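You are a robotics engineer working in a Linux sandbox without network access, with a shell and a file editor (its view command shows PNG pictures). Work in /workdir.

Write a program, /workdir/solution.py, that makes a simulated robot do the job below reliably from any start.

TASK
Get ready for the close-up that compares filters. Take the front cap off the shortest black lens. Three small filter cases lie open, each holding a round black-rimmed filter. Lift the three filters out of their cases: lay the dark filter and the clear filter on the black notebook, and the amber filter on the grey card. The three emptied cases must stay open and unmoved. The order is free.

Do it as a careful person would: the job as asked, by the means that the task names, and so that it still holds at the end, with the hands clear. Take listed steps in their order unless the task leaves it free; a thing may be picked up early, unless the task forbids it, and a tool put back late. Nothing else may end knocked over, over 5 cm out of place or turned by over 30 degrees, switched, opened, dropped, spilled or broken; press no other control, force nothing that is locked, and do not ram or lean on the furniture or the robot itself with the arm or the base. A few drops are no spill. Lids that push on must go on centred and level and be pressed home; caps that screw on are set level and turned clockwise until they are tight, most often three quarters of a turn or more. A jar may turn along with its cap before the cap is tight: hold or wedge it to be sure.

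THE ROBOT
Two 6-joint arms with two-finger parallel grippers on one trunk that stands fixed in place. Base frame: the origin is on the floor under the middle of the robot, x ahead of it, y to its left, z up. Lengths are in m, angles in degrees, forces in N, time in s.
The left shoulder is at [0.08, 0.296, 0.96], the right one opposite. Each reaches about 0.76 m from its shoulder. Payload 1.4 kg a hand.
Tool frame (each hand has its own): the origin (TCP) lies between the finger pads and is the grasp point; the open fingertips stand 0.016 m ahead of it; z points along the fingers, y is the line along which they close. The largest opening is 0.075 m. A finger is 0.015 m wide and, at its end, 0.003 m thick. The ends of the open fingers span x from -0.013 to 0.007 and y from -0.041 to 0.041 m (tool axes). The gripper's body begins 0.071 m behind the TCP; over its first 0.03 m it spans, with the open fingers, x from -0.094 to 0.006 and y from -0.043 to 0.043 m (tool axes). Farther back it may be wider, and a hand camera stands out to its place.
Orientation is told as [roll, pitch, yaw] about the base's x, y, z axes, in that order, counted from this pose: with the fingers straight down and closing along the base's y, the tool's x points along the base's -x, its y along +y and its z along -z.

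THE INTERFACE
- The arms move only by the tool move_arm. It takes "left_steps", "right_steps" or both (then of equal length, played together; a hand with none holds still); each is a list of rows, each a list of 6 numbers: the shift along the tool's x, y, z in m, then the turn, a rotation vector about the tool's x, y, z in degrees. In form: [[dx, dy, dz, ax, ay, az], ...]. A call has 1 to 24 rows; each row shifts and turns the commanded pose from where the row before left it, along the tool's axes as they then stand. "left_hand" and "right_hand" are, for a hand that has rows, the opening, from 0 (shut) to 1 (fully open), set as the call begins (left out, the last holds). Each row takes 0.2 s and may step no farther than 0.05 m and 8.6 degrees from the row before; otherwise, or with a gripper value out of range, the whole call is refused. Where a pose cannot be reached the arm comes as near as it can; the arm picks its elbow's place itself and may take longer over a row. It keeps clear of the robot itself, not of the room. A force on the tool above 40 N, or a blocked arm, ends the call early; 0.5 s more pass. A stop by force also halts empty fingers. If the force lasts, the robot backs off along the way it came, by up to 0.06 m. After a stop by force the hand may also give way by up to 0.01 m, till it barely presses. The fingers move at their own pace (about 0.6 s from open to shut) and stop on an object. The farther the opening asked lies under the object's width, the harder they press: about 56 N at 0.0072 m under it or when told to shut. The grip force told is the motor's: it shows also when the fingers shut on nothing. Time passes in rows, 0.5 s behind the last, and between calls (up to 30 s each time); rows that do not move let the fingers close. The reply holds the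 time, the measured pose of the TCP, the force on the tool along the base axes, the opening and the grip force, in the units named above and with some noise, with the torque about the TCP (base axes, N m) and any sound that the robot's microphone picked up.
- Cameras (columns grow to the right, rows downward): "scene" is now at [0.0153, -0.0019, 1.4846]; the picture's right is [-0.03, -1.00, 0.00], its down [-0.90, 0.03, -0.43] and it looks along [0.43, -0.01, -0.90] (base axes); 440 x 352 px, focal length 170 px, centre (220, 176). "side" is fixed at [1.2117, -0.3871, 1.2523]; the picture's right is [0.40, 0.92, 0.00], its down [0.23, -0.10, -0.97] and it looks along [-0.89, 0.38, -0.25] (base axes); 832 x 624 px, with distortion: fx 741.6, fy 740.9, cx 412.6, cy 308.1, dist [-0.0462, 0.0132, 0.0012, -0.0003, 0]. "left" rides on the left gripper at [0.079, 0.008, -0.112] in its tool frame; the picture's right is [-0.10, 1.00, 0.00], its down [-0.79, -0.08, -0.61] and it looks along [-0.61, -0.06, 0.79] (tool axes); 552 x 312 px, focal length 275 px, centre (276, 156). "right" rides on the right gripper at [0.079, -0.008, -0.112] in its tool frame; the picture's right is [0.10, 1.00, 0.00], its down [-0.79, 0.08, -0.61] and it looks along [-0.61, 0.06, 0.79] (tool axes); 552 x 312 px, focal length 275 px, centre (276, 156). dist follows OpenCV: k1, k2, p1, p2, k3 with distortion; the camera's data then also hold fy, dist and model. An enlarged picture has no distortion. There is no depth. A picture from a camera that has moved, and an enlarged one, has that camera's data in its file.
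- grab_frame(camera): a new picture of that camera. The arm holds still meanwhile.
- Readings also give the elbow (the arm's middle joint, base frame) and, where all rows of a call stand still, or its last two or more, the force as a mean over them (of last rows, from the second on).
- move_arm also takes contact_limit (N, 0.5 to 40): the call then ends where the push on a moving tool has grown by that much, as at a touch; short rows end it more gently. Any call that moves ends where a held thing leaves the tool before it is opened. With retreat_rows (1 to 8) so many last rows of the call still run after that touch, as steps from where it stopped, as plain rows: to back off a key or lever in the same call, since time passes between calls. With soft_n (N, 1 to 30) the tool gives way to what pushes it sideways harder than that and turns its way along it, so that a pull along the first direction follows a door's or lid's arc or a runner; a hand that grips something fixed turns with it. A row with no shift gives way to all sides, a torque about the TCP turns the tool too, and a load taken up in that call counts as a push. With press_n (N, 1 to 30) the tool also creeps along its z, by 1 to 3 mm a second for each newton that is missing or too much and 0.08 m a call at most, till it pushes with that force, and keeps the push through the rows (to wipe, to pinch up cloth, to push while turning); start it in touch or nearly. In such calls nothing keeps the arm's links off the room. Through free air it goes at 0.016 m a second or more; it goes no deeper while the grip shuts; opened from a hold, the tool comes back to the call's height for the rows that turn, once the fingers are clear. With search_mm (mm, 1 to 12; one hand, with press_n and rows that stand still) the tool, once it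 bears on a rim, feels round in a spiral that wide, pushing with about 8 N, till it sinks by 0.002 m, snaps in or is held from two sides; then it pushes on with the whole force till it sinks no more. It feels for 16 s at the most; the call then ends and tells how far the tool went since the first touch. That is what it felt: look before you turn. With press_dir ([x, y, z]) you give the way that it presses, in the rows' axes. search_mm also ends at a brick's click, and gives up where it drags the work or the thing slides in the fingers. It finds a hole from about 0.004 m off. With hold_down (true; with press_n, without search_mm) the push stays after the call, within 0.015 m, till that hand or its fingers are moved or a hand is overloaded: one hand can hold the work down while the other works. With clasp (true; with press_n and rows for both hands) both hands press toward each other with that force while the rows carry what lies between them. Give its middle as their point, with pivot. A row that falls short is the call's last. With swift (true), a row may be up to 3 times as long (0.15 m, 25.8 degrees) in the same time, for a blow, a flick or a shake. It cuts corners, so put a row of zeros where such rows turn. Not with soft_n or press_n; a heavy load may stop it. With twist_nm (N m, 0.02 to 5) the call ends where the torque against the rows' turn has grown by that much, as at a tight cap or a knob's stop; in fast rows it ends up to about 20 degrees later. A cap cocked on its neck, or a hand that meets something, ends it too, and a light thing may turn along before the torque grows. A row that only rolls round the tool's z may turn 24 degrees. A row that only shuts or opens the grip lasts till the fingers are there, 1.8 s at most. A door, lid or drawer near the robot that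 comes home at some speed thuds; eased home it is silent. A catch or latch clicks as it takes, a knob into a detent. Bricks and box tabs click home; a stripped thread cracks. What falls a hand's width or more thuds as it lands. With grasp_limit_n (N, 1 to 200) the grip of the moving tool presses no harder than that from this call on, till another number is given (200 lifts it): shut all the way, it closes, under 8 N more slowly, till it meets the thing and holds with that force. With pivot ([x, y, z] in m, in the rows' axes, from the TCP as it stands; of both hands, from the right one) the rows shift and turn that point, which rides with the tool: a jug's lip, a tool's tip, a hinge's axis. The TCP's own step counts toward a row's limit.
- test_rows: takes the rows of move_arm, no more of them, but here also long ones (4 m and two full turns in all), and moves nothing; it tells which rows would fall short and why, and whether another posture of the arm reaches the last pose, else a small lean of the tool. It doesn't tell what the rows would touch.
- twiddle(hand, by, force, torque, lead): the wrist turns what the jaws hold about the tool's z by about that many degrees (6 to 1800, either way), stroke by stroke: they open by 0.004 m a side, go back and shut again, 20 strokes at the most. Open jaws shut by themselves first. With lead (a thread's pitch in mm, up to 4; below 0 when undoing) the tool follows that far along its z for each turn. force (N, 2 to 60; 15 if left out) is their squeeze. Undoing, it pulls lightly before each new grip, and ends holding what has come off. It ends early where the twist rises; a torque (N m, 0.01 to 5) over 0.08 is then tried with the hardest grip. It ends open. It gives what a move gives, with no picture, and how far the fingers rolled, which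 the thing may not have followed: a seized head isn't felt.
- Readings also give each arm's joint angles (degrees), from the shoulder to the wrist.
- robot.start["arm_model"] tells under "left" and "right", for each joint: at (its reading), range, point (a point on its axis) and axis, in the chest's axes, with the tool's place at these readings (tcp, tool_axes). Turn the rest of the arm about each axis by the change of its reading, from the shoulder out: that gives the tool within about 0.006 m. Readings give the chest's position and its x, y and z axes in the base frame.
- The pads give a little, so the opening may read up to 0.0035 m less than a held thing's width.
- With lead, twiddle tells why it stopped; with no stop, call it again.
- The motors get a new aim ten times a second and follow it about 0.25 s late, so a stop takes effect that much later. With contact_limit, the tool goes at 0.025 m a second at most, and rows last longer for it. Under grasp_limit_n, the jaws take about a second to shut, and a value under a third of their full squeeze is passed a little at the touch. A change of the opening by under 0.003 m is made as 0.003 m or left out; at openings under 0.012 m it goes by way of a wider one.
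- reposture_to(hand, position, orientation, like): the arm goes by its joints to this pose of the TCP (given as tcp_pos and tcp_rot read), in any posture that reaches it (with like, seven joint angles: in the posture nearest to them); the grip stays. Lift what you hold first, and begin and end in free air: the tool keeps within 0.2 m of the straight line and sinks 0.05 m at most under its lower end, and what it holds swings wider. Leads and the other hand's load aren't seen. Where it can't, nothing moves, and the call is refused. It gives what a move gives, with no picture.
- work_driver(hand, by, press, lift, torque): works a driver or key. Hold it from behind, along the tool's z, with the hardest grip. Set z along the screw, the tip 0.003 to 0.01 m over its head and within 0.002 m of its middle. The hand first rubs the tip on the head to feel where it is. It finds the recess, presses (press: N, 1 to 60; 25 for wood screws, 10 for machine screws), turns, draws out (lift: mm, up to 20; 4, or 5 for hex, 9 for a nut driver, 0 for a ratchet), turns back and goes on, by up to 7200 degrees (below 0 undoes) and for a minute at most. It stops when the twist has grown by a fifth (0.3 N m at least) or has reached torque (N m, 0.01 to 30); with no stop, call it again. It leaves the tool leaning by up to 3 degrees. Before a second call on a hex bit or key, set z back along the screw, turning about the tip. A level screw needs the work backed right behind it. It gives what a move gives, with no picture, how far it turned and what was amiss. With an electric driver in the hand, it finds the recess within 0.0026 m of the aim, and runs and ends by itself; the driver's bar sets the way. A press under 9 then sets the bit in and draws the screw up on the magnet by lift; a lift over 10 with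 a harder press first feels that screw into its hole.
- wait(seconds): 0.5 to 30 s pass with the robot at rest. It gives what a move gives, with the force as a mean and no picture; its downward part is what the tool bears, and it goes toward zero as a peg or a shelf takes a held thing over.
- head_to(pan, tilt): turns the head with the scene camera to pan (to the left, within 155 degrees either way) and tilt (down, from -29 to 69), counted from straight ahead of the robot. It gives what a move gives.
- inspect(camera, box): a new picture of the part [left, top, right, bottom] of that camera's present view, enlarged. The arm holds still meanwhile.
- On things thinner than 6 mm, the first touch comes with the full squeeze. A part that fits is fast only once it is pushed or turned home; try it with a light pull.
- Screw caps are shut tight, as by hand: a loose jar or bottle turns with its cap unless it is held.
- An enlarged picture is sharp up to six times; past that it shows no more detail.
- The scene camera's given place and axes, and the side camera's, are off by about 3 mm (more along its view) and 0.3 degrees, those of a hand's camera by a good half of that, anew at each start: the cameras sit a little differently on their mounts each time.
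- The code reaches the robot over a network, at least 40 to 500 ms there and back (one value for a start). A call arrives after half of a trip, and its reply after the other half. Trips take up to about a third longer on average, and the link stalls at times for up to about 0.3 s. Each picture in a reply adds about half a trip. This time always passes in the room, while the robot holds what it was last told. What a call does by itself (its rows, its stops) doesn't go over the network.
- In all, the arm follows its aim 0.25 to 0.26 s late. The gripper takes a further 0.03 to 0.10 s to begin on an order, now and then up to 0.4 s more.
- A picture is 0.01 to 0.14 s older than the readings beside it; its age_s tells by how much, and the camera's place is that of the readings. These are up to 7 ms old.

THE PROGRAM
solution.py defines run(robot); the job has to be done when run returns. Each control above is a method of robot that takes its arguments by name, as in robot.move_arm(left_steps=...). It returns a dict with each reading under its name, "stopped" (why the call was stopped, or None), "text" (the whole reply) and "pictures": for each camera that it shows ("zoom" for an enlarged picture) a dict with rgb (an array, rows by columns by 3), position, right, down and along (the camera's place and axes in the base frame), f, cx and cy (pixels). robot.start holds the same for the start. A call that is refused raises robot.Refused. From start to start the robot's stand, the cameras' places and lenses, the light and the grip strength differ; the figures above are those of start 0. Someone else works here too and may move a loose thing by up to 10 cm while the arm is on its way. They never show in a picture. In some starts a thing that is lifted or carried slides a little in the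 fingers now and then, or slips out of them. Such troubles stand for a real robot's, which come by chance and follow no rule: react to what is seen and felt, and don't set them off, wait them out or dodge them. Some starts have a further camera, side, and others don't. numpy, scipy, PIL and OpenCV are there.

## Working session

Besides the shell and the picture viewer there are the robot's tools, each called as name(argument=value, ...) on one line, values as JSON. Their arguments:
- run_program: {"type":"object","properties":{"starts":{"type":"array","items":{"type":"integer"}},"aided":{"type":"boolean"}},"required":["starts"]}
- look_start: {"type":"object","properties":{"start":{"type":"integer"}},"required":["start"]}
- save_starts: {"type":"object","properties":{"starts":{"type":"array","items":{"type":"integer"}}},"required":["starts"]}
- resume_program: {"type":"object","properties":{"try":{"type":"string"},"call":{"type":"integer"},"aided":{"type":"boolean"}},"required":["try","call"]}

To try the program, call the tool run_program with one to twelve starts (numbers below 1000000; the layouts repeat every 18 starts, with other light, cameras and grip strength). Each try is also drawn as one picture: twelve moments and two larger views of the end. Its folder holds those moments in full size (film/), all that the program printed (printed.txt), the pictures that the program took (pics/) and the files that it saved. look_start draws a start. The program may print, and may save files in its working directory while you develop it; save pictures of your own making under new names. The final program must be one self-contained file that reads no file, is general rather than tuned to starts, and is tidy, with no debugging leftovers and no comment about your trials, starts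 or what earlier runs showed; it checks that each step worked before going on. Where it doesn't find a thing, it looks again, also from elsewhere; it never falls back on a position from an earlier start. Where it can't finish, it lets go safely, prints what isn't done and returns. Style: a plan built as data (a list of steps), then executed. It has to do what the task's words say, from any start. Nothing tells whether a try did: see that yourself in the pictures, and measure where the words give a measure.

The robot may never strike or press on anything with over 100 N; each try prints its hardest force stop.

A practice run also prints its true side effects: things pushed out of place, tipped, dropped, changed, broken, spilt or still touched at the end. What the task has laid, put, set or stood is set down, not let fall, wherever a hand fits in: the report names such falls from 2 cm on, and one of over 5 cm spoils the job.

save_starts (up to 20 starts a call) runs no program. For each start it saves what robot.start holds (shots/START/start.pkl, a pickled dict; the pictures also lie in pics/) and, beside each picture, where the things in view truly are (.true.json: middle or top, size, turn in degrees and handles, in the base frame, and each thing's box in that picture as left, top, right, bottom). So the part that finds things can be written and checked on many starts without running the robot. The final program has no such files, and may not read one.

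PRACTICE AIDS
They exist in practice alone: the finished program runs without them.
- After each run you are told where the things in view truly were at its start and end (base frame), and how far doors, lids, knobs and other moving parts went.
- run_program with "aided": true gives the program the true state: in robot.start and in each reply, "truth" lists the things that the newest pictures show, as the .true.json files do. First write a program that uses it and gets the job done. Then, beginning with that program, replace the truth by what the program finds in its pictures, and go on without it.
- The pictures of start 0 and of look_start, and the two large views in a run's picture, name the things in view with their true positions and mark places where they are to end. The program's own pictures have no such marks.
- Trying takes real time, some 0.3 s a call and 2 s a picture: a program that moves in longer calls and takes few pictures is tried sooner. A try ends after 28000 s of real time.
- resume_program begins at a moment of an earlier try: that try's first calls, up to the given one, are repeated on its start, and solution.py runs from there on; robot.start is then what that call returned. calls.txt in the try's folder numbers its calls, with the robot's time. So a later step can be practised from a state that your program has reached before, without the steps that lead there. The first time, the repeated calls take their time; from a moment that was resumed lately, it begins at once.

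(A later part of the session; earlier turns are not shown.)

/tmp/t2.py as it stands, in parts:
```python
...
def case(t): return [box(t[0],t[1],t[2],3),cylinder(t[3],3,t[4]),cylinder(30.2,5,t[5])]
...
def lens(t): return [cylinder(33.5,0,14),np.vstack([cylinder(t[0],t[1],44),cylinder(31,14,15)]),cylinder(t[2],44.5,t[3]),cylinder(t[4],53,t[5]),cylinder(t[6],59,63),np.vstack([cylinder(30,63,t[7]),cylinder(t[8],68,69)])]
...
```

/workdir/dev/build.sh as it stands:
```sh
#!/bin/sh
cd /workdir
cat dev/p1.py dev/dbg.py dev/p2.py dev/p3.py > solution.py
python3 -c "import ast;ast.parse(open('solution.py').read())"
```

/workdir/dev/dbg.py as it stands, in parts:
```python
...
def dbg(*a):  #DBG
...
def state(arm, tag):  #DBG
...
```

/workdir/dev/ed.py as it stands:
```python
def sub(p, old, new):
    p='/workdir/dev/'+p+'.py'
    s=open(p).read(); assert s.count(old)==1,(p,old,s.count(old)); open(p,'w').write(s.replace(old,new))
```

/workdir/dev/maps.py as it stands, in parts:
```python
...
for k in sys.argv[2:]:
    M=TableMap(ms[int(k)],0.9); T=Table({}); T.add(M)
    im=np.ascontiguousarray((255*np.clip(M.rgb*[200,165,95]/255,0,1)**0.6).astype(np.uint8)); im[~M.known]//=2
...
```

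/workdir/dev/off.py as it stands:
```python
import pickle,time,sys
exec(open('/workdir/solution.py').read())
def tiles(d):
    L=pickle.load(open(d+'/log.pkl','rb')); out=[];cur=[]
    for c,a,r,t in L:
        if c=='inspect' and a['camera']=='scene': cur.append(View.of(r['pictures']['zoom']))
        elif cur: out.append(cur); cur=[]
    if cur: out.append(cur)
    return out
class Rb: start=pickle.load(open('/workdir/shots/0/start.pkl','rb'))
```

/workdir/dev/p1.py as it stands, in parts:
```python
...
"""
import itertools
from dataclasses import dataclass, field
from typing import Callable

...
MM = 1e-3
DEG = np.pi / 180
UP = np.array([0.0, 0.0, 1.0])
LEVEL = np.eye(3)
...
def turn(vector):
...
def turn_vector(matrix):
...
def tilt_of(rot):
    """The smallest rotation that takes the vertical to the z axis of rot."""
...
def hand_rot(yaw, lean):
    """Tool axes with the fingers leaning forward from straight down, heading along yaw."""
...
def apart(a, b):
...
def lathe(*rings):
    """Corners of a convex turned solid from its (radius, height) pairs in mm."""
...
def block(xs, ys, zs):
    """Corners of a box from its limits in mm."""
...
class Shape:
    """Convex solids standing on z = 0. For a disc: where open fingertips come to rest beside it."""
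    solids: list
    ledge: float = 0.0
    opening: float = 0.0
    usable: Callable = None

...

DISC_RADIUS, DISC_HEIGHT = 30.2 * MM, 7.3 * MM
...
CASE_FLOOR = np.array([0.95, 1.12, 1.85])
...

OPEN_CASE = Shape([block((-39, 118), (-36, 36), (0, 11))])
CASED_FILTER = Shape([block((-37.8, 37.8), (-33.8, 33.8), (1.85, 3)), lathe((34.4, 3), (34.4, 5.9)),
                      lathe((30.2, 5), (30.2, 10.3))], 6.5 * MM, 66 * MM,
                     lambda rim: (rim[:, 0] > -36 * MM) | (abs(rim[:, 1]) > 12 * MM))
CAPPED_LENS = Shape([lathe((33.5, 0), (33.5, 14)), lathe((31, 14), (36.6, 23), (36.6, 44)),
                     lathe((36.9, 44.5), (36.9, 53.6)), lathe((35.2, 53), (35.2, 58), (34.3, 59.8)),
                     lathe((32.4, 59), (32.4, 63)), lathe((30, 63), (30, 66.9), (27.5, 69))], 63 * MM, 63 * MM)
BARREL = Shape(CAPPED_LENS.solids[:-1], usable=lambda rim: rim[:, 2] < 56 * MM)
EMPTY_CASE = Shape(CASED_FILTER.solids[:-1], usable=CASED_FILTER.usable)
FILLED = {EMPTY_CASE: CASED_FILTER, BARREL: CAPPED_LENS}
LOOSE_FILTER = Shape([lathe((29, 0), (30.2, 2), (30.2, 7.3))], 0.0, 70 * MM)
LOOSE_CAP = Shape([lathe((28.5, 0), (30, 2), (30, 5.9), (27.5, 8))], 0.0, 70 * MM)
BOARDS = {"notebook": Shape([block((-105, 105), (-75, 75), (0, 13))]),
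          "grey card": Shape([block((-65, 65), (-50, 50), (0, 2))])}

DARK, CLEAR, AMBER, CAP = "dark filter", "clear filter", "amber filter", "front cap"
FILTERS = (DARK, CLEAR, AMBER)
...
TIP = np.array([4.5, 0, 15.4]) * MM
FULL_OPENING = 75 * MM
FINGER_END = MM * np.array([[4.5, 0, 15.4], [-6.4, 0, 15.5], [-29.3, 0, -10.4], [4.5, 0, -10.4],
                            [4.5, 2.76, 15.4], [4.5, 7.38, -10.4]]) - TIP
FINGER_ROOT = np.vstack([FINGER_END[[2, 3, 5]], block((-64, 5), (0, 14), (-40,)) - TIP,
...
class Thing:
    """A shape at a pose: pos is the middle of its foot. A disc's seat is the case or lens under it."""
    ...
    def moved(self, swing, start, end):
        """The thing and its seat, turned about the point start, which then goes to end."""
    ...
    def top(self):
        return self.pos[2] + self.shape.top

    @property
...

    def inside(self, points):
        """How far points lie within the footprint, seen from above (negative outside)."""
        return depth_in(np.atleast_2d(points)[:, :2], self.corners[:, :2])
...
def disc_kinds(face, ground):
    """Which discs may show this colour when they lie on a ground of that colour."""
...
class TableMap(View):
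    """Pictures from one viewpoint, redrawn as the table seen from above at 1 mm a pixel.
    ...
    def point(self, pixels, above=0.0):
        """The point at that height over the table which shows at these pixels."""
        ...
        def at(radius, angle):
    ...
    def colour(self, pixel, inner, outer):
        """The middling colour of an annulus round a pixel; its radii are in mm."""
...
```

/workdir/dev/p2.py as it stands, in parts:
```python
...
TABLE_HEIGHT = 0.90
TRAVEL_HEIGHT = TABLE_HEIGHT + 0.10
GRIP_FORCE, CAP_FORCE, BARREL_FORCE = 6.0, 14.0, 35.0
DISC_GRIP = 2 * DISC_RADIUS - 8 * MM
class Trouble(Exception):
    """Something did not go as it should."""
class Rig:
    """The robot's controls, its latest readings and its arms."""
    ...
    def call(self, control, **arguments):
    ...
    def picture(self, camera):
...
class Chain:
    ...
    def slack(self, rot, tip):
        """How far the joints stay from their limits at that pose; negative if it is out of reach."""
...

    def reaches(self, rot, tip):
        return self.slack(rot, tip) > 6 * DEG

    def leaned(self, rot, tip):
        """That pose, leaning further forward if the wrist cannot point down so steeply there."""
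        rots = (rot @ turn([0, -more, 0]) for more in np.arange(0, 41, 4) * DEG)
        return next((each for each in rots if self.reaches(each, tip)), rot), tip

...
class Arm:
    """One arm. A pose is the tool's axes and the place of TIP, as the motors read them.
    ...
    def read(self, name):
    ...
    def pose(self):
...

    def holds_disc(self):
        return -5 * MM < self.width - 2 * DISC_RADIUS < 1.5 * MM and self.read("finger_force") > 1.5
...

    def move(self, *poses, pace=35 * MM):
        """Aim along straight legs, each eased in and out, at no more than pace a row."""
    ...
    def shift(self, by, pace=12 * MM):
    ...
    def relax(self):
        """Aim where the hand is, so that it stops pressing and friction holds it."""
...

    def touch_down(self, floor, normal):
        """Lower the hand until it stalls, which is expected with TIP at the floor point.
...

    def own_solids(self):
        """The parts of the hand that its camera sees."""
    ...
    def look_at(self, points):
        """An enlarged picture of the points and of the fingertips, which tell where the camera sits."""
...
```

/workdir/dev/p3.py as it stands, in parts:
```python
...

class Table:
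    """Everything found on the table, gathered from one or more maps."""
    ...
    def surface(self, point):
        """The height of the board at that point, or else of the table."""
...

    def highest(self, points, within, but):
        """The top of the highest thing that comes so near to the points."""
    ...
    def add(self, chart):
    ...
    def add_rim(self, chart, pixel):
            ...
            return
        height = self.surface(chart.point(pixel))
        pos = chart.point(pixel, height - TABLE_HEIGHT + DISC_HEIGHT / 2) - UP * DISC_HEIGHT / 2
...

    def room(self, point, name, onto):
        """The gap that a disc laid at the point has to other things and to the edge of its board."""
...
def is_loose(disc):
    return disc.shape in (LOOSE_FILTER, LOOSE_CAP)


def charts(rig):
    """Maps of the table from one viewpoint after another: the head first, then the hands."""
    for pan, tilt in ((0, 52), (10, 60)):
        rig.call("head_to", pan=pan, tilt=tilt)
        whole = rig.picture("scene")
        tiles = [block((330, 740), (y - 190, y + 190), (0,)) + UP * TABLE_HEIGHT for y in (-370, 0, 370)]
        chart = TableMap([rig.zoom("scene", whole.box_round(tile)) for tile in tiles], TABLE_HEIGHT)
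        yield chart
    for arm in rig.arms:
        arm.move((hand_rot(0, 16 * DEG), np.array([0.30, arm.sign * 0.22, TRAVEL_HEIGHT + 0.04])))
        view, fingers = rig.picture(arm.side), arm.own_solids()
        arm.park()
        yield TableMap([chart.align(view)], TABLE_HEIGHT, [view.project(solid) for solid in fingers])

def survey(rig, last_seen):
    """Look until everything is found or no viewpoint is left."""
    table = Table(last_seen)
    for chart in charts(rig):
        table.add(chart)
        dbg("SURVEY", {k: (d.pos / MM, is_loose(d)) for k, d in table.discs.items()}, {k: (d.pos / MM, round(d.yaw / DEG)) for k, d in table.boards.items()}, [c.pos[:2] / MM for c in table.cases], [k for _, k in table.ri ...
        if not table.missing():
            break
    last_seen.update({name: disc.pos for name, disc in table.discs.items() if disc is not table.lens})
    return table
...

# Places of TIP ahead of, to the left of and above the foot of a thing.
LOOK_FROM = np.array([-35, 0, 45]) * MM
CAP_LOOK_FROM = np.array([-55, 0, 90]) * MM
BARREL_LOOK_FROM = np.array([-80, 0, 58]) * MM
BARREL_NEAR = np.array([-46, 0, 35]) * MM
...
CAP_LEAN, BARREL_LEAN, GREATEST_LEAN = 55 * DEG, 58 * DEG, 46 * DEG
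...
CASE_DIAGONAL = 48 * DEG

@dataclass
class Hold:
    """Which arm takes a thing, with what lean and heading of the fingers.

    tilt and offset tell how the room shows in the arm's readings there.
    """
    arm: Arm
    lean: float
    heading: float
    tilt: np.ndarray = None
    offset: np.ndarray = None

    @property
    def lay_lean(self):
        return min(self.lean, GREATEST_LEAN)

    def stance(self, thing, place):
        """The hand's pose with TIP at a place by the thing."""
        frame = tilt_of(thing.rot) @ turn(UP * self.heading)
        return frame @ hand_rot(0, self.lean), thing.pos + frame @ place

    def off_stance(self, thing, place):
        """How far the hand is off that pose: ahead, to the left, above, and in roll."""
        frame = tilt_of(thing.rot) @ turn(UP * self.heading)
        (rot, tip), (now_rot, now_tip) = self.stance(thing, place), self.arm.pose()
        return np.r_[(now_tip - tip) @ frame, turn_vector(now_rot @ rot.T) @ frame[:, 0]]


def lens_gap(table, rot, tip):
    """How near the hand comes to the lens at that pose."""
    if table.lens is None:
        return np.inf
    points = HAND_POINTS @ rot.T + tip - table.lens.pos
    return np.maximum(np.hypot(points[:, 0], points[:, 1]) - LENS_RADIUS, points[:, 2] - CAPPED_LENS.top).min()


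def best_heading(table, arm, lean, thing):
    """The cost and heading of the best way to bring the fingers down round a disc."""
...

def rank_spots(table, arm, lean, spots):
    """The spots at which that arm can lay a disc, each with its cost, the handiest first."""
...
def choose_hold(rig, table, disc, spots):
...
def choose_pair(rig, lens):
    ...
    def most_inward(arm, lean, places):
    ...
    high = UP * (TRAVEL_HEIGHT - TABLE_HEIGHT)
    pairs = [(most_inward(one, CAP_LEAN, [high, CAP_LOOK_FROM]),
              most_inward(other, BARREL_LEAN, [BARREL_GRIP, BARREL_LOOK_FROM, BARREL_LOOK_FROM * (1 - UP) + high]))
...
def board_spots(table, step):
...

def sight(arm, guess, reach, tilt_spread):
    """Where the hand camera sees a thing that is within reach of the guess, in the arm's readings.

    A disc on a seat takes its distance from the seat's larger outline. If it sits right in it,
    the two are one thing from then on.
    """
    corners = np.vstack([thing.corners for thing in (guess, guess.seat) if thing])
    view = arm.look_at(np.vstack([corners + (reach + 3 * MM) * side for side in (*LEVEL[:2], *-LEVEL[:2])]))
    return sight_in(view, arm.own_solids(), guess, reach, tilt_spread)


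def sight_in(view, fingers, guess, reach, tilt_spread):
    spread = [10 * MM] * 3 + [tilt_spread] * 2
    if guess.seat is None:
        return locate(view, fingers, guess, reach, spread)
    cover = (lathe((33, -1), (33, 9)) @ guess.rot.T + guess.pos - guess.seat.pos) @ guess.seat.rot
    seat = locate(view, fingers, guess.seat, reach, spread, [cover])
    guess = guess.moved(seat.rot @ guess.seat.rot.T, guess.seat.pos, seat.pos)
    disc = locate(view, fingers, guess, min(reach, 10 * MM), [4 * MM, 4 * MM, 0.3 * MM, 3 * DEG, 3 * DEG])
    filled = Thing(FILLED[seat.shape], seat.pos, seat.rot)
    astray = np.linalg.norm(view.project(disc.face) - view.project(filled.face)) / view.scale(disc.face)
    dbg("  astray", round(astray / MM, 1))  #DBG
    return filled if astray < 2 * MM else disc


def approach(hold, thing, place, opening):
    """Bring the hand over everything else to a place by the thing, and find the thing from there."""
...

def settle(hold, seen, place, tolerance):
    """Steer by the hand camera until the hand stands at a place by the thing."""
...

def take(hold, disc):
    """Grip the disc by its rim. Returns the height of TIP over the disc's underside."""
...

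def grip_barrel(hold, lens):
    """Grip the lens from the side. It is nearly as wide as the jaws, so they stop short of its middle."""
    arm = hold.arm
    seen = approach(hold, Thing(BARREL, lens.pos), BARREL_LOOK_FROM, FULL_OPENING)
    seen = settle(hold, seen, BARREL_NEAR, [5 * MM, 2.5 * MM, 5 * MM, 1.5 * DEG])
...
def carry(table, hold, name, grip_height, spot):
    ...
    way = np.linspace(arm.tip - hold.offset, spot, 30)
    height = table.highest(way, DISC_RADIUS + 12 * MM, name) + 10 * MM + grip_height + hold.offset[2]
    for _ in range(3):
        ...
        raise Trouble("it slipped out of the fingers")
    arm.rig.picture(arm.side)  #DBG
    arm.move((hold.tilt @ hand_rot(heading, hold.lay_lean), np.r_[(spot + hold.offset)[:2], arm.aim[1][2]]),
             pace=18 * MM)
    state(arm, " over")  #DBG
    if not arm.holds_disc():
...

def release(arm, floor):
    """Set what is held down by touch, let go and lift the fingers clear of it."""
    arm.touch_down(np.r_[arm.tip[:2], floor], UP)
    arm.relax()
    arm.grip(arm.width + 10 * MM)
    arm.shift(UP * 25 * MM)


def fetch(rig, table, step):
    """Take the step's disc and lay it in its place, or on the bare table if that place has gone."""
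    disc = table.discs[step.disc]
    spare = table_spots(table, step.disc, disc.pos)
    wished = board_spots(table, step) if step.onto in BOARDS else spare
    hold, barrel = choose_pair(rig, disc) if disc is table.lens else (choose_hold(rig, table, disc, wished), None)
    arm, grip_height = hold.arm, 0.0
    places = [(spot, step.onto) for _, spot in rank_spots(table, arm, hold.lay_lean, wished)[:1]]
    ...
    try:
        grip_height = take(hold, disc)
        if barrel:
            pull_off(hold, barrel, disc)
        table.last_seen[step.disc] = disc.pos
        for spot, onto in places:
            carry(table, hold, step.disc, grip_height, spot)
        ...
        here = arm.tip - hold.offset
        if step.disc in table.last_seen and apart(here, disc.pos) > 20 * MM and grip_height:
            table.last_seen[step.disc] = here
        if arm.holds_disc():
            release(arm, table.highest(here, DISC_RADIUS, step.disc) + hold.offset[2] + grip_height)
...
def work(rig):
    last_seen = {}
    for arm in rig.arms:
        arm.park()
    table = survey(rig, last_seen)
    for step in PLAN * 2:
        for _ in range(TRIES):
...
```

```bash
cd /workdir/dev; python - <<'E'
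from ed import sub
import re
def between(p,a,b,new):
    p='/workdir/dev/'+p+'.py'; s=open(p).read(); i=s.index(a); j=s.index(b,i); open(p,'w').write(s[:i]+new+s[j:])
# ---- p1
sub('p1','import itertools\n','import itertools\nfrom contextlib import suppress\n')
sub('p1','''    """Convex solids standing on z = 0. For a disc: where open fingertips come to rest beside it."""''',
'''    """Convex solids standing on z = 0.

    ledge is the height at which a thing laid on it, or a fingertip beside its disc, comes to rest;
    opening is how wide the fingers go round the disc; usable tells which of its outline is sharp.
    """''')
sub('p1','OPEN_CASE = Shape([block((-39, 118), (-36, 36), (0, 11))])','OPEN_CASE = Shape([block((-39, 118), (-36, 36), (0, 11))], 6.3 * MM)')
sub('p1','lathe((30.2, 5), (30.2, 10.3))], 6.5 * MM, 66 * MM,','lathe((30.2, 5), (30.2, 10.3))], 5.9 * MM, 65 * MM,')
sub('p1','''(0, 13))]),
          "grey card": Shape([block((-65, 65), (-50, 50), (0, 2))])}''','''(0, 13))], 13 * MM),
          "grey card": Shape([block((-65, 65), (-50, 50), (0, 2))], 2 * MM)}''')
sub('p1','''        return self.pos[2] + self.shape.top
''','''        return self.corners[:, 2].max()
''')
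sub('p1','''    def inside(self, points):
        """How far points lie within''','''    def seated(self):
        """The disc and its seat as one thing, the disc sitting right in it."""
        return Thing(FILLED[self.seat.shape], self.seat.pos, self.seat.rot)

    def inside(self, points):
        """How far points lie within''')
# ---- p2
sub('p2','''    def reaches(self, rot, tip):
        return self.slack(rot, tip) > 6 * DEG
''','''    def reaches(self, rot, tip, margin=6 * DEG):
        return self.slack(rot, tip) > margin
''')
sub('p2','if self.reaches(each, tip)), rot), tip','if self.reaches(each, tip, 10 * DEG)), rot), tip')
between('p2','    def holds_disc','    def move(','''    @property
    def eye(self):
        rot, tip = self.pose()
        return tip + rot @ self.camera.eye

    def holds_disc(self):
        return -5 * MM < self.width - 2 * DISC_RADIUS < 1.2 * MM and self.read("finger_force") > 1.5

    def play(self, rows, **options):
        """Send the rows. After a stop or a row out of reach the robot aims where the hand is."""
        for first in range(0, len(rows), 24):
            reply = self.rig.call("move_arm", **{f"{self.side}_steps": rows[first:first + 24]}, **options)
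            if reply["stopped"] or "out of reach" in reply["text"]:
                short, self.aim = np.linalg.norm(self.tip - self.aim[1]), self.pose()
                dbg("SHORT", round(short / MM), reply["stopped"])  #DBG
                if reply["stopped"] or short > 25 * MM:
                    raise Trouble(f"the {self.side} arm stopped: {reply['stopped'] or 'out of reach'}")
                return

''')
between('p2','    def touch_down','    def own_solids','''    def touch_down(self, floor, normal, beyond):
        """Lower the hand until it stalls, as is expected with TIP at the floor point, or is so far beyond."""
        gaps = [(self.tip - floor) @ normal]
        while gaps[-1] > -beyond and len(gaps) < 30:
            self.shift(-normal * np.clip(gaps[-1] - 10 * MM, 3 * MM, 40 * MM))
            gaps.append((self.tip - floor) @ normal)
            state(self, f"   down {gaps[-1] / MM:.1f}")  #DBG
            steps = 2 if gaps[-1] < 3 * MM else 3
            if len(gaps) > steps + 1 and gaps[-1 - steps] - gaps[-1] < steps * 0.6 * MM:
                return

    def grip(self, opening, force=GRIP_FORCE):
        self.play([[0.0] * 6], **{f"{self.side}_hand": min(opening / FULL_OPENING, 1.0)}, grasp_limit_n=force)

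    def let_go(self):
        """Open just enough to free what is held, and lift the fingers clear of it."""
        self.relax()
        if self.read("finger_force") > 1.5:
            self.grip(self.width + 8 * MM)
        self.shift(UP * 28 * MM)

    def rise(self):
        """Straight up to where the hand passes over everything."""
        rot, tip = self.pose()
        self.move(self.chain.leaned(rot, tip + UP * max(TRAVEL_HEIGHT - tip[2], 0)), pace=25 * MM)

    def park(self):
        """Beside the table and out of the head camera's view."""
        place = np.array([0.26, self.sign * 0.52, TRAVEL_HEIGHT + 0.01])
        for _ in range(3):
            if apart(self.tip, place) > 30 * MM:
                with suppress(Trouble):
                    self.rise()
                    self.move((hand_rot(self.sign * 45 * DEG, 20 * DEG), place))

''')
# ---- p3: table
between('p3','class Table:','    def highest','''@dataclass
class Memory:
    """Where each disc was last seen off the lens, and which discs the fingers have been at."""
    last_seen: dict = field(default_factory=dict)
    handled: set = field(default_factory=set)


class Table:
    """Everything found on the table, gathered from one or more maps."""

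    UNDERSIDE = np.vstack([lathe((radius, 0))[::2, :2] for radius in (1, 5, 10, 15, 21, 27)])
    SLOPES = np.array(sorted(itertools.product(np.linspace(-0.4, 0.4, 41), repeat=2), key=np.linalg.norm))

    def __init__(self, memory):
        self.memory = memory
        self.boards, self.cases, self.lens, self.discs = {}, [], None, {}
        self.rims, self.bare = [], None

    def things(self, but=None):
        loose = [disc for name, disc in self.discs.items() if name != but and is_loose(disc)]
        return [*self.boards.values(), *self.cases, *filter(None, [self.lens]), *loose]

    def level(self, points):
        """The height of the boards, of the cases or else of the table at the points."""
        ledges = [(thing.inside(points) > 0) * thing.shape.ledge for thing in (*self.boards.values(), *self.cases)]
        return TABLE_HEIGHT + np.max([np.zeros(len(points)), *ledges], 0)

    def lying_at(self, point):
        """A disc as it would lie over that point: as low as it can, leaning on an edge if need be."""
        heights = (self.level(point[:2] + self.UNDERSIDE) - self.SLOPES @ self.UNDERSIDE.T).max(1)
        lowest = np.argmax(heights < heights.min() + 0.1 * MM)
        slope = self.SLOPES[lowest]
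        seats = [Thing(EMPTY_CASE, case.pos, case.rot) for case in self.cases if apart(case.pos, point) < 68 * MM]
        return Thing(LOOSE_FILTER, np.r_[point[:2], heights[lowest]], turn([slope[1], -slope[0], 0]),
                     min(seats, key=lambda seat: apart(seat.pos, point), default=None))

''')
between('p3','        height = self.surface(chart','    def room(','''        disc = self.lying_at(chart.point(pixel, DISC_HEIGHT))
        disc = self.lying_at(chart.point(pixel, disc.pos[2] - TABLE_HEIGHT + DISC_HEIGHT / 2))
        ground = CASE_FLOOR if is_over_seat(disc) else chart.colour(pixel, 36, 40)
        if all(apart(disc.pos, other.pos) > 25 * MM for other, _ in self.rims):
            self.rims.append((disc, disc_kinds(chart.colour(pixel, 3, 20), ground)))

    def name_discs(self):
        """Tell which rim is which disc, by colour and by where each disc was last seen."""
        last_seen = self.memory.last_seen

        def cost(name, rim):
            if rim is None:
                return 2.5 if name in last_seen or name != CAP else 0.0
            disc, kinds = rim
            strayed = apart(disc.pos, last_seen[name]) if name in last_seen else 0.1
            return 1.5 * (name not in kinds) + min(strayed, 0.4) / 0.3

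        names = FILTERS + (CAP,)
        best = min(itertools.permutations(self.rims[:5] + [None] * len(names), len(names)),
                   key=lambda rims: sum(map(cost, names, rims)))
        discs = {name: rim[0] for name, rim in zip(names, best) if rim}
        if CAP in discs:
            discs[CAP] = replace(discs[CAP], shape=LOOSE_CAP)
        elif self.lens:
            discs[CAP] = Thing(LOOSE_CAP, self.lens.pos + UP * CAPPED_LENS.ledge, seat=Thing(BARREL, self.lens.pos))
        self.discs = {name: disc.seated() if is_over_seat(disc) and name not in self.memory.handled else disc
                      for name, disc in discs.items()}

    def missing(self):
        lacking = [name for name in (*BOARDS, *FILTERS) if name not in {**self.boards, **self.discs}]
        lacking += ["a case"] * (len(self.cases) < len(FILTERS)) + ["the lens"] * (self.lens is None)
        return lacking + [CAP] * (CAP in self.memory.last_seen and CAP in self.discs and is_on_lens(self.discs[CAP]))

''')
sub('p1','from dataclasses import dataclass, field','from dataclasses import dataclass, field, replace')
sub('p3','''    return disc.shape in (LOOSE_FILTER, LOOSE_CAP)
''','''    return disc.shape in (LOOSE_FILTER, LOOSE_CAP)


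def is_over_seat(disc):
    return disc.seat is not None and apart(disc.pos, disc.seat.pos) < 10 * MM


def is_on_lens(disc):
    return (disc.seat or disc).shape in (BARREL, CAPPED_LENS)
''')
sub('p3','''        arm.move((hand_rot(0, 16 * DEG), np.array([0.30, arm.sign * 0.22, TRAVEL_HEIGHT + 0.04])))
''','''        with suppress(Trouble):
            arm.move(arm.chain.leaned(hand_rot(0, 0), np.array([0.30, arm.sign * 0.22, TRAVEL_HEIGHT + 0.04])))
''')
sub('p3','''def survey(rig, last_seen):
    """Look until everything is found or no viewpoint is left."""
    table = Table(last_seen)
''','''def survey(rig, memory):
    """Move the arms out of the way and look until everything is found or no viewpoint is left."""
    for arm in rig.arms:
        arm.park()
    table = Table(memory)
''')
sub('p3','''    last_seen.update({name: disc.pos for name, disc in table.discs.items() if disc is not table.lens})''','''    memory.last_seen.update({name: disc.pos for name, disc in table.discs.items() if not is_on_lens(disc)})''')
sub('p3','{k: (d.pos / MM, is_loose(d)) for k, d in table.discs.items()}','{k[:5]: (d.pos / MM, turn_vector(d.rot)[:2] / DEG, "LS"[d.seat is not None]) if is_loose(d) else d.pos[:2] / MM for k, d in table.discs.items()}')
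# ---- holds
sub('p3','''# Places of TIP ahead of, to the left of and above the foot of a thing.
LOOK_FROM = np.array([-35, 0, 45]) * MM
CAP_LOOK_FROM = np.array([-55, 0, 90]) * MM
''','''# Places of TIP ahead of, to the left of and above the face of a disc, or the foot of the lens.
LOOK_FROM = np.array([-35, 0, 45]) * MM
CAP_LOOK_FROM = np.array([-55, 0, 21]) * MM
''')
between('p3','def best_heading','def rank_spots','''def finger_cost(table, disc, frame):
    """How much the disc's surroundings keep fingers that head that way from getting down its rim."""
    if disc.shape is CASED_FILTER:
        return max(abs(np.arccos(abs(frame[:, 1] @ disc.rot[:, 1])) - CASE_DIAGONAL) - 4 * DEG, 0) / (6 * DEG)
    points = disc.pos + block((-5, 3, 11), (-39, -33, 33, 39), (0,)) @ frame.T
    crowded = any(np.linalg.norm((points - other.pos)[:, :2], axis=1).min() < DISC_RADIUS + 2 * MM
                  for other in table.discs.values() if apart(other.pos, disc.pos) > 20 * MM)
    return 3 * crowded + max((table.level(points) - points[:, 2]).max(), 0) / (1.5 * MM)


def best_heading(table, arm, lean, disc):
    """The cost and heading of the best way to bring the fingers down round a disc."""
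    tip, tilt = disc.pos + UP * disc.shape.ledge, tilt_of(disc.rot)
    outward = np.arctan2(*(tip - arm.chain.points[0])[1::-1])
    options = []
    for heading in outward + np.arange(-70, 71, 5) * DEG:
        gap = lens_gap(table, tilt @ hand_rot(heading, lean), tip)
        if gap > 5 * MM:
            options.append((abs(heading - outward) / (60 * DEG) + max(15 * MM - gap, 0) / (8 * MM)
                            + finger_cost(table, disc, tilt @ turn(UP * heading)), heading))
    for cost, heading in sorted(options)[:10]:
        rot = hand_rot(heading, lean)
        if all(arm.chain.reaches(each, tip + UP * 40 * MM, 12 * DEG) for each in (rot, tilt @ rot)):
            return cost, heading
    return np.inf, outward


''')
sub('p3','most_inward(one, CAP_LEAN, [high, CAP_LOOK_FROM])','most_inward(one, CAP_LEAN, [high, CAP_LOOK_FROM + UP * lens.shape.top])')
between('p3','def sight(','def settle(','''def sight(arm, guess, reach, tilt_spread):
    """Where the hand camera sees a thing that is within reach of the guess, in the arm's readings.

    A disc on a seat takes its distance from the seat's larger outline.
    """
    corners = np.vstack([thing.corners for thing in (guess, guess.seat) if thing])
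    view = arm.look_at(np.vstack([corners + (reach + 3 * MM) * side for side in (*LEVEL[:2], *-LEVEL[:2])]))
    fingers, spread = arm.own_solids(), [10 * MM] * 3 + [tilt_spread] * 2
    if guess.seat is None:
        return locate(view, fingers, guess, reach, spread)
    cover = (lathe((33, -1), (33, 9)) @ guess.rot.T + guess.pos - guess.seat.pos) @ guess.seat.rot
    seat = locate(view, fingers, guess.seat, reach, spread, [cover])
    guess = guess.moved(seat.rot @ guess.seat.rot.T, guess.seat.pos, seat.pos)
    return locate(view, fingers, guess, reach, [4 * MM, 4 * MM, 0.3 * MM, tilt_spread, tilt_spread])


def approach(hold, thing, place):
    """Bring the open hand over everything else to a place by the thing, and find the thing from there."""
    arm, guess = hold.arm, thing.moved(hold.tilt, thing.pos, thing.pos + hold.offset)
    rot, tip = hold.stance(guess, place)
    arm.grip(FULL_OPENING)
    arm.move(arm.chain.leaned(rot, np.r_[tip[:2], max(tip[2], TRAVEL_HEIGHT)]), arm.chain.leaned(rot, tip))
    return sight(arm, guess, 25 * MM, 3.5 * DEG)


''')
between('p3','def take(','def grip_barrel(','''def close_on(hold, seen, force):
    """Lower the fingers round the disc and shut them. Returns the disc as it was last seen.

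    They come to rest on the ledge beside it, or stop level with its underside if it lies askew on a seat.
    """
    arm, shape = hold.arm, seen.shape
    rest = np.array([np.interp(hold.lean / DEG, [10, 25, 55], [-2.5, -1.0, 1.0]) * MM, 0, shape.ledge + PAD_REACH])
    hover = rest * (1 - UP) + [-1 * MM, 0, shape.top + 8 * MM]
    play = shape.opening / 2 - DISC_RADIUS
    beyond = -2 * MM if seen.seat else 4 * MM
    for narrowest in np.array([57.5, 57.5, 57, 55.5]) * MM:
        arm.grip(shape.opening)
        seen = settle(hold, seen, hover, [2 * MM, 0.4 * (play + MM), 4 * MM, 0.7 * DEG])
        arm.touch_down(hold.stance(seen, rest)[1], seen.rot[:, 2], beyond)
        off = hold.off_stance(seen, rest)[:3]
        dbg(" rest", hold.off_stance(seen, rest) / [MM, MM, MM, DEG])  #DBG
        with suppress(Trouble): sight(arm, seen, 3 * MM, 0.7 * DEG)  #DBG
        if (abs(off[:2]) < [4 * MM, play]).all() and off[2] < (shape.top - shape.ledge) / 2 + 0.5 * MM:
            arm.grip(DISC_GRIP, force)
            state(arm, " shut")  #DBG
            if arm.holds_disc() and arm.width > narrowest:
                arm.relax()
                return seen
        hover[:2] -= np.clip(off[:2] / 2, -1.5 * MM, 1.5 * MM)
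        arm.let_go()
        arm.grip(FULL_OPENING)
        seen = sight(arm, seen, 10 * MM, 1.5 * DEG)
    raise Trouble("the fingers do not close on its rim")


def take(hold, disc):
    """Grip the disc by its rim. Returns the height of TIP over the disc's underside."""
    arm = hold.arm
    look_from, force = (CAP_LOOK_FROM, CAP_FORCE) if is_on_lens(disc) else (LOOK_FROM, GRIP_FORCE)
    seen = approach(hold, disc, look_from + UP * disc.shape.top)
    if seen.seat:
        ray = (seen.face - arm.eye) / np.linalg.norm(seen.face - arm.eye)
        dbg("  astray", np.linalg.norm(np.cross(ray, seen.seated().face - seen.face)) / MM)  #DBG
        if np.linalg.norm(np.cross(ray, seen.seated().face - seen.face)) < 2 * MM:
            seen, disc = seen.seated(), disc.seated()
    seen = close_on(hold, seen, force)
    base, mapped = seen.seat or seen, disc.seat or disc
    hold.offset = base.pos - mapped.pos
    if not is_loose(base):
        hold.tilt = tilt_of(base.rot)
        if not is_on_lens(disc):
            arm.tilt, arm.offset = hold.tilt, hold.offset
    return (arm.tip - seen.face) @ seen.rot[:, 2] + DISC_HEIGHT


''')
sub('p3','BARREL_LOOK_FROM, FULL_OPENING)','BARREL_LOOK_FROM)')
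sub('p1','''FULL_OPENING = 75 * MM
''','''FULL_OPENING = 75 * MM
PAD_REACH = 2.8 * MM  # resting fingers leave TIP this far above what they rest on
''')
sub('p3','DISC_RADIUS + 12 * MM, name) + 10 * MM + grip_height','DISC_RADIUS + 12 * MM, name) + 14 * MM + grip_height')
sub('p3','''    arm.rig.picture(arm.side)  #DBG
    arm.move((hold.tilt @ hand_rot(heading, hold.lay_lean), np.r_[(spot + hold.offset)[:2], arm.aim[1][2]]),
             pace=18 * MM)
''','''    tip = arm.aim[1]
    arm.move((hold.tilt @ hand_rot(hold.heading, hold.lean), tip),
             (hold.tilt @ hand_rot(heading, hold.lay_lean), np.r_[(spot + hold.offset)[:2], tip[2]]), pace=18 * MM)
    hold.heading, hold.lean = heading, hold.lay_lean
''')
between('p3','def release(','def fetch(','''def release(arm, floor):
    """Set what is held down by touch and let go of it."""
    for _ in range(3):
        with suppress(Trouble):
            if arm.holds_disc():
                arm.touch_down(np.r_[arm.tip[:2], floor], UP, 35 * MM)
            break
    arm.let_go()


''')
sub('p3','''    hold, barrel = choose_pair(rig, disc) if disc is table.lens else (choose_hold(rig, table, disc, wished), None)
''','''    hold, barrel = choose_pair(rig, table.lens) if is_on_lens(disc) else (choose_hold(rig, table, disc, wished), None)
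''')
sub('p3','''        grip_height = take(hold, disc)
        if barrel:
            pull_off(hold, barrel, disc)
        table.last_seen[step.disc] = disc.pos
''','''        table.memory.handled.add(step.disc)
        grip_height = take(hold, disc)
        if barrel:
            pull_off(hold, barrel, table.lens)
        last_seen[step.disc] = disc.pos
''')
sub('p3','''        if step.disc in table.last_seen and apart(here, disc.pos) > 20 * MM and grip_height:
            table.last_seen[step.disc] = here
''','''        if step.disc in last_seen and apart(here, disc.pos) > 20 * MM and grip_height:
            last_seen[step.disc] = here
''')
sub('p3','''    disc = table.discs[step.disc]
    spare =''','''    disc, last_seen = table.discs[step.disc], table.memory.last_seen
    spare =''')
sub('p3','''    last_seen = {}
    for arm in rig.arms:
        arm.park()
    table = survey(rig, last_seen)
''','''    memory = Memory()
    table = survey(rig, memory)
''')
sub('p3','''            for arm in rig.arms:
                arm.park()
            table = survey(rig, last_seen)
''','''            table = survey(rig, memory)
''')
E
sed -i 's/Table({})/Table(Memory())/' maps.py
./build.sh; cd ..; python -c "import solution"; python dev/maps.py runs/014_start5 -1 >/dev/null; python - <<'E'
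exec(open('/workdir/dev/off.py').read())
ms=tiles('runs/014_start5'); M=TableMap(ms[-1],0.9); T=Table(Memory({CAP:np.array([.5,-.06,.9]),DARK:np.array([.56,.2,.9])},{DARK,CLEAR,CAP,AMBER})); t=time.time(); T.add(M); print(time.time()-t)
for k,d in T.discs.items(): print(k,d.pos/MM,turn_vector(d.rot)/DEG,d.seat and d.seat.pos/MM)
class R: robot=Rb
arms=[Arm.__new__(Arm) for _ in 'lr']
rig=Rig(Rb)
for k in (DARK,CLEAR):
    t=time.time(); h=choose_hold(rig,T,T.discs[k],board_spots(T,PLAN[3])); print(h.arm.side,h.lean/DEG,h.heading/DEG,time.time()-t)
E
```

```text
2.1085548400878906
dark filter [553.7 186.3 908.7] [-17.2   0.0   0.0] None
clear filter [563.0 255.7 906.3] [0.0 0.0 0.0] [564.8 259.4 900.0]
amber filter [ 539.1 -338.8  902.0] [0.0 0.0 0.0] None
front cap [497.1 -65.6 900.0] [0.0 0.0 0.0] None
left 24.0 -52.94332599179736 1.0291948318481445
left 20.0 14.987708849909968 1.2883832454681396
```

```bash
cd /workdir/dev; python - <<'E'
from ed import sub
sub('p3','''    if disc.shape is CASED_FILTER:
        return max(abs(np.arccos(abs(frame[:, 1] @ disc.rot[:, 1])) - CASE_DIAGONAL) - 4 * DEG, 0) / (6 * DEG)
''','''    if disc.shape is CASED_FILTER or is_over_seat(disc):
        skew = np.arccos(abs(frame[:, 1] @ (disc.seat or disc).rot[:, 1]))
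        return max(abs(skew - CASE_DIAGONAL) - 4 * DEG, 0) / (6 * DEG)
''')
E
./build.sh; cd ..; python -c "import solution"
```

```text
(no output)
```

run_program(starts=[0,2,4,5])

```text
start 0: the program ran to its end; ended at 406 s after 285 calls; force stops 0; side effects: none; picture: runs/028_start0/film.png
truly, at the start (base frame, m): standard prime lens middle [0.48, -0.12, 0.936], turned -90.0 degrees; 58mm neutral density filter middle [0.511, 0.36, 0.907], turned 115.0 degrees; notebook middle [0.49, 0.1, 0.906], turned -90.0 degrees; 58mm UV filter middle [0.51, 0.26, 0.907], turned 55.0 degrees; 58mm warming filter middle [0.51, -0.22, 0.907], turned 115.0 degrees; plastic grey card middle [0.49, -0.34, 0.901], turned -90.0 degrees; 58mm UV filter case middle [0.51, 0.26, 0.904], turned 90.0 degrees; 58mm warming filter case middle [0.51, -0.22, 0.904], turned 90.0 degrees; standard prime rear cap middle [0.48, -0.12, 0.907], turned -90.0 degrees; standard lens focus ring middle [0.48, -0.12, 0.949], turned to 0.0 degrees (shut 0.0, open 110.0); standard prime front cap middle [0.48, -0.12, 0.965], turned -90.0 degrees; 58mm neutral density filter case middle [0.51, 0.36, 0.904], turned 90.0 degrees; 58mm UV filter case lid middle [0.589, 0.26, 0.905], turned to 175.0 degrees (shut 0.0, open 175.0); 58mm warming filter case lid middle [0.589, -0.22, 0.905], turned to 175.0 degrees (shut 0.0, open 175.0); 58mm neutral density filter case lid middle [0.589, 0.36, 0.905], turned to 175.0 degrees (shut 0.0, open 175.0)
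truly, at the end (base frame, m): standard prime lens middle [0.48, -0.12, 0.936], turned -90.0 degrees; 58mm neutral density filter middle [0.47, 0.134, 0.916], turned 20.0 degrees; notebook middle [0.49, 0.1, 0.906], turned -90.0 degrees; 58mm UV filter middle [0.537, 0.102, 0.916], turned 76.0 degrees; 58mm warming filter middle [0.489, -0.342, 0.905], turned 154.0 degrees; plastic grey card middle [0.49, -0.34, 0.901], turned -90.0 degrees; 58mm neutral density filter case middle [0.508, 0.361, 0.904], turned 85.0 degrees; 58mm UV filter case middle [0.52, 0.266, 0.904], turned 84.0 degrees; 58mm neutral density filter case lid middle [0.586, 0.354, 0.905], turned to 175.0 degrees (shut 0.0, open 175.0); 58mm warming filter case middle [0.51, -0.221, 0.904], turned 90.0 degrees; 58mm UV filter case lid middle [0.598, 0.258, 0.905], turned to 175.0 degrees (shut 0.0, open 175.0)
truly, parts that move: standard lens focus ring turns from 0 (shut) to 110 (open) degrees: 0 at the start, 0 to 0.1 on the way, 0 at the end; 58mm UV filter case lid turns from 0 (shut) to 175 (open) degrees: 175 at the start, 175 to 175 on the way, 175 at the end; 58mm warming filter case lid turns from 0 (shut) to 175 (open) degrees: 175 at the start, 175 to 175 on the way, 175 at the end; 58mm neutral density filter case lid turns from 0 (shut) to 175 (open) degrees: 175 at the start, 175 to 175 on the way, 175 at the end; 77mm polarizing filter case lid turns from 0 (shut) to 175 (open) degrees: -0 at the start, -0 to -0 on the way, -0 at the end; 77mm polarizer ring turns from 0 (shut) to 360 (open) degrees: -0 at the start, -0 to -0 on the way, -0 at the end; standard prime focus switch slides from 0 (shut) to 4 (open) mm: 0 at the start, 0 to 0 on the way, 0 at the end; wide lens focus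 ring turns from 0 (shut) to 110 (open) degrees: 0 at the start, 0 to 0 on the way, 0 at the end
dark filter: the left arm stopped: stopped in row 13 (left hand): the held thing left the tool; the commanded pose is now the measured one
dark filter: the left arm stopped: stopped in row 10 (left hand): the held thing left the tool; the commanded pose is now the measured one
dark filter: the left arm stopped: stopped in row 15 (left hand): the held thing left the tool; the commanded pose is now the measured one

start 2: the program ran to its end; ended at 494 s after 339 calls; force stops 0; side effects: none; picture: runs/028_start2/film.png
truly, at the start (base frame, m): standard prime lens middle [0.53, -0.12, 0.936], turned -90.0 degrees; 58mm neutral density filter middle [0.561, 0.36, 0.907], turned 115.0 degrees; notebook middle [0.54, 0.1, 0.906], turned -90.0 degrees; 58mm UV filter middle [0.56, 0.26, 0.907], turned 55.0 degrees; 58mm warming filter middle [0.56, -0.22, 0.907], turned 115.0 degrees; plastic grey card middle [0.54, -0.34, 0.901], turned -90.0 degrees; 58mm UV filter case middle [0.56, 0.26, 0.904], turned 90.0 degrees; 58mm neutral density filter case middle [0.56, 0.36, 0.904], turned 90.0 degrees; 58mm warming filter case middle [0.56, -0.22, 0.904], turned 90.0 degrees; standard prime rear cap middle [0.53, -0.12, 0.907], turned -90.0 degrees; standard lens focus ring middle [0.53, -0.12, 0.949], turned to 0.0 degrees (shut 0.0, open 110.0); standard prime front cap middle [0.53, -0.12, 0.965], turned -90.0 degrees; 58mm UV filter case lid middle [0.639, 0.26, 0.905], turned to 175.0 degrees (shut 0.0, open 175.0); 58mm neutral density filter case lid middle [0.639, 0.36, 0.905], turned to 175.0 degrees (shut 0.0, open 175.0); 58mm warming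 filter case lid middle [0.639, -0.22, 0.905], turned to 175.0 degrees (shut 0.0, open 175.0)
truly, at the end (base frame, m): standard prime lens middle [0.53, -0.12, 0.936], turned -90.0 degrees; 58mm neutral density filter middle [0.506, 0.107, 0.916], turned 44.0 degrees; notebook middle [0.54, 0.1, 0.906], turned -90.0 degrees; 58mm UV filter middle [0.586, 0.1, 0.916], turned 77.0 degrees; 58mm warming filter middle [0.543, -0.336, 0.905], turned 58.0 degrees; plastic grey card middle [0.544, -0.34, 0.901], turned -90.0 degrees; 58mm neutral density filter case middle [0.56, 0.36, 0.904], turned 90.0 degrees; 58mm UV filter case middle [0.562, 0.261, 0.904], turned 90.0 degrees; 58mm neutral density filter case lid middle [0.639, 0.36, 0.905], turned to 175.0 degrees (shut 0.0, open 175.0)
truly, parts that move: standard lens focus ring turns from 0 (shut) to 110 (open) degrees: 0 at the start, 0 to 2.1 on the way, 2.1 at the end; 58mm UV filter case lid turns from 0 (shut) to 175 (open) degrees: 175 at the start, 175 to 175 on the way, 175 at the end; 58mm neutral density filter case lid turns from 0 (shut) to 175 (open) degrees: 175 at the start, 175 to 175 on the way, 175 at the end; 58mm warming filter case lid turns from 0 (shut) to 175 (open) degrees: 175 at the start, 175 to 175 on the way, 175 at the end; 77mm polarizing filter case lid turns from 0 (shut) to 175 (open) degrees: -0 at the start, -0 to -0 on the way, -0 at the end; 77mm polarizer ring turns from 0 (shut) to 360 (open) degrees: -0 at the start, -0 to -0 on the way, -0 at the end; standard prime focus switch slides from 0 (shut) to 4 (open) mm: 0 at the start, 0 to 0 on the way, 0 at the end; 77mm UV filter case lid turns from 0 (shut) to 175 (open) degrees: -0 at the start, -0 to -0 on the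 way, -0 at the end
amber filter: the hand camera does not find it where it was
amber filter: the hand camera does not find it where it was
amber filter: the hand camera does not find it where it was
amber filter: the hand camera does not find it where it was
amber filter: the hand does not settle by it

start 4: the program ran to its end; ended at 610 s after 411 calls; force stops 0; side effects: none; picture: runs/028_start4/film.png
truly, at the start (base frame, m): standard prime lens middle [0.48, -0.17, 0.936], turned -90.0 degrees; 58mm neutral density filter middle [0.511, 0.31, 0.907], turned 115.0 degrees; notebook middle [0.49, 0.05, 0.906], turned -90.0 degrees; 58mm UV filter middle [0.51, 0.21, 0.907], turned 55.0 degrees; 58mm warming filter middle [0.51, -0.27, 0.907], turned 115.0 degrees; plastic grey card middle [0.49, -0.39, 0.901], turned -90.0 degrees; standard prime rear cap middle [0.48, -0.17, 0.907], turned -90.0 degrees; standard lens focus ring middle [0.48, -0.17, 0.949], turned to 0.0 degrees (shut 0.0, open 110.0); 58mm UV filter case middle [0.51, 0.21, 0.904], turned 90.0 degrees; standard prime front cap middle [0.48, -0.17, 0.965], turned -90.0 degrees; 58mm warming filter case middle [0.51, -0.27, 0.904], turned 90.0 degrees; 58mm neutral density filter case middle [0.51, 0.31, 0.904], turned 90.0 degrees; 58mm UV filter case lid middle [0.589, 0.21, 0.905], turned to 175.0 degrees (shut 0.0, open 175.0); 58mm neutral density filter case lid middle [0.589, 0.31, 0.905], turned to 175.0 degrees (shut 0.0, open 175.0); 58mm warming filter case lid middle [0.589, -0.27, 0.905], turned to 175.0 degrees (shut 0.0, open 175.0)
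truly, at the end (base frame, m): standard prime lens middle [0.48, -0.169, 0.936], turned -91.0 degrees; 58mm neutral density filter middle [0.457, 0.046, 0.916], turned 126.0 degrees; notebook middle [0.491, 0.05, 0.906], turned -90.0 degrees; 58mm UV filter middle [0.541, 0.049, 0.916], turned 96.0 degrees; 58mm warming filter middle [0.49, -0.394, 0.905], turned 150.0 degrees; plastic grey card middle [0.49, -0.39, 0.901], turned -90.0 degrees; 58mm neutral density filter case middle [0.511, 0.311, 0.904], turned 89.0 degrees; 58mm warming filter case middle [0.509, -0.27, 0.904], turned 90.0 degrees; 58mm neutral density filter case lid middle [0.59, 0.31, 0.905], turned to 175.0 degrees (shut 0.0, open 175.0); 58mm UV filter case middle [0.51, 0.211, 0.904], turned 90.0 degrees; standard lens focus ring middle [0.48, -0.169, 0.949], turned to 0.3 degrees (shut 0.0, open 110.0); 58mm warming filter case lid middle [0.588, -0.271, 0.905], turned to 175.0 degrees (shut 0.0, open 175.0); standard prime rear cap middle [0.48, -0.169, 0.907], turned -91.0 degrees
truly, parts that move: standard lens focus ring turns from 0 (shut) to 110 (open) degrees: 0 at the start, 0 to 0.3 on the way, 0.3 at the end; 58mm UV filter case lid turns from 0 (shut) to 175 (open) degrees: 175 at the start, 175 to 175 on the way, 175 at the end; 58mm neutral density filter case lid turns from 0 (shut) to 175 (open) degrees: 175 at the start, 175 to 175 on the way, 175 at the end; 58mm warming filter case lid turns from 0 (shut) to 175 (open) degrees: 175 at the start, 175 to 175 on the way, 175 at the end; 77mm polarizing filter case lid turns from 0 (shut) to 175 (open) degrees: -0 at the start, -0 to -0 on the way, -0 at the end; 77mm polarizer ring turns from 0 (shut) to 360 (open) degrees: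 -0 at the start, -0 to -0 on the way, -0 at the end; standard prime focus switch slides from 0 (shut) to 4 (open) mm: 0 at the start, 0 to 0 on the way, 0 at the end; wide lens focus ring turns from 0 (shut) to 110 (open) degrees: 0 at the start, 0 to 0 on the way, 0 at the end
clear filter: the left arm stopped: stopped in row 10 (left hand): the held thing left the tool; the commanded pose is now the measured one
clear filter: the hand camera does not find it where it was
clear filter: the hand camera does not find it where it was
clear filter: the hand camera does not find it where it was
clear filter: the fingers do not close on its rim
clear filter: the fingers do not close on its rim

start 5: the program ran to its end; ended at 1033 s after 841 calls; force stops 0; side effects: none; picture: runs/028_start5/film.png
truly, at the start (base frame, m): standard prime lens middle [0.53, -0.12, 0.936], turned -90.0 degrees; 58mm neutral density filter middle [0.561, 0.36, 0.907], turned 115.0 degrees; notebook middle [0.54, 0.1, 0.906], turned -90.0 degrees; 58mm UV filter middle [0.56, 0.26, 0.907], turned 55.0 degrees; 58mm warming filter middle [0.56, -0.22, 0.907], turned 115.0 degrees; plastic grey card middle [0.54, -0.34, 0.901], turned -90.0 degrees; 58mm UV filter case middle [0.56, 0.26, 0.904], turned 90.0 degrees; 58mm neutral density filter case middle [0.56, 0.36, 0.904], turned 90.0 degrees; 58mm warming filter case middle [0.56, -0.22, 0.904], turned 90.0 degrees; standard prime rear cap middle [0.53, -0.12, 0.907], turned -90.0 degrees; standard lens focus ring middle [0.53, -0.12, 0.949], turned to 0.0 degrees (shut 0.0, open 110.0); standard prime front cap middle [0.53, -0.12, 0.965], turned -90.0 degrees; 58mm UV filter case lid middle [0.639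, 0.26, 0.905], turned to 175.0 degrees (shut 0.0, open 175.0); 58mm neutral density filter case lid middle [0.639, 0.36, 0.905], turned to 175.0 degrees (shut 0.0, open 175.0); 58mm warming filter case lid middle [0.639, -0.22, 0.905], turned to 175.0 degrees (shut 0.0, open 175.0)
truly, at the end (base frame, m): standard prime lens middle [0.53, -0.12, 0.936], turned -90.0 degrees; 58mm neutral density filter middle [0.504, 0.147, 0.916], turned 65.0 degrees; notebook middle [0.542, 0.1, 0.906], turned -90.0 degrees; 58mm UV filter middle [0.605, 0.118, 0.916], turned 76.0 degrees; 58mm warming filter middle [0.54, -0.335, 0.905], turned 66.0 degrees; plastic grey card middle [0.54, -0.34, 0.901], turned -90.0 degrees; 58mm neutral density filter case middle [0.563, 0.358, 0.904], turned 90.0 degrees; 58mm neutral density filter case lid middle [0.642, 0.358, 0.905], turned to 175.0 degrees (shut 0.0, open 175.0); 58mm warming filter case middle [0.558, -0.219, 0.904], turned 90.0 degrees
truly, parts that move: standard lens focus ring turns from 0 (shut) to 110 (open) degrees: 0 at the start, 0 to 1.7 on the way, 1.7 at the end; 58mm UV filter case lid turns from 0 (shut) to 175 (open) degrees: 175 at the start, 175 to 175 on the way, 175 at the end; 58mm neutral density filter case lid turns from 0 (shut) to 175 (open) degrees: 175 at the start, 175 to 175 on the way, 175 at the end; 58mm warming filter case lid turns from 0 (shut) to 175 (open) degrees: 175 at the start, 175 to 175 on the way, 175 at the end; 77mm polarizing filter case lid turns from 0 (shut) to 175 (open) degrees: -0 at the start, -0 to -0 on the way, -0 at the end; 77mm polarizer ring turns from 0 (shut) to 360 (open) degrees: -0 at the start, -0 to -0 on the way, -0 at the end; standard prime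 focus switch slides from 0 (shut) to 4 (open) mm: 0 at the start, 0 to 0 on the way, 0 at the end; 58mm polarizing filter case lid turns from 0 (shut) to 175 (open) degrees: -0 at the start, -0 to -0 on the way, -0 at the end
clear filter: the fingers do not close on its rim
clear filter: the hand camera does not find it where it was
clear filter: the hand does not settle by it
clear filter: the left arm stopped: stopped in row 16 (left hand): the held thing left the tool; the commanded pose is now the measured one
dark filter: the left arm stopped: stopped in row 21 (left hand): the held thing left the tool; the commanded pose is now the measured one
dark filter: the fingers do not close on its rim
dark filter: the hand does not settle by it
dark filter: the fingers do not close on its rim
dark filter: the fingers do not close on its rim
dark filter: the fingers do not close on its rim
dark filter: the fingers do not close on its rim
dark filter: the fingers do not close on its rim
Not done: the dark filter is not seen lying on the notebook.
```

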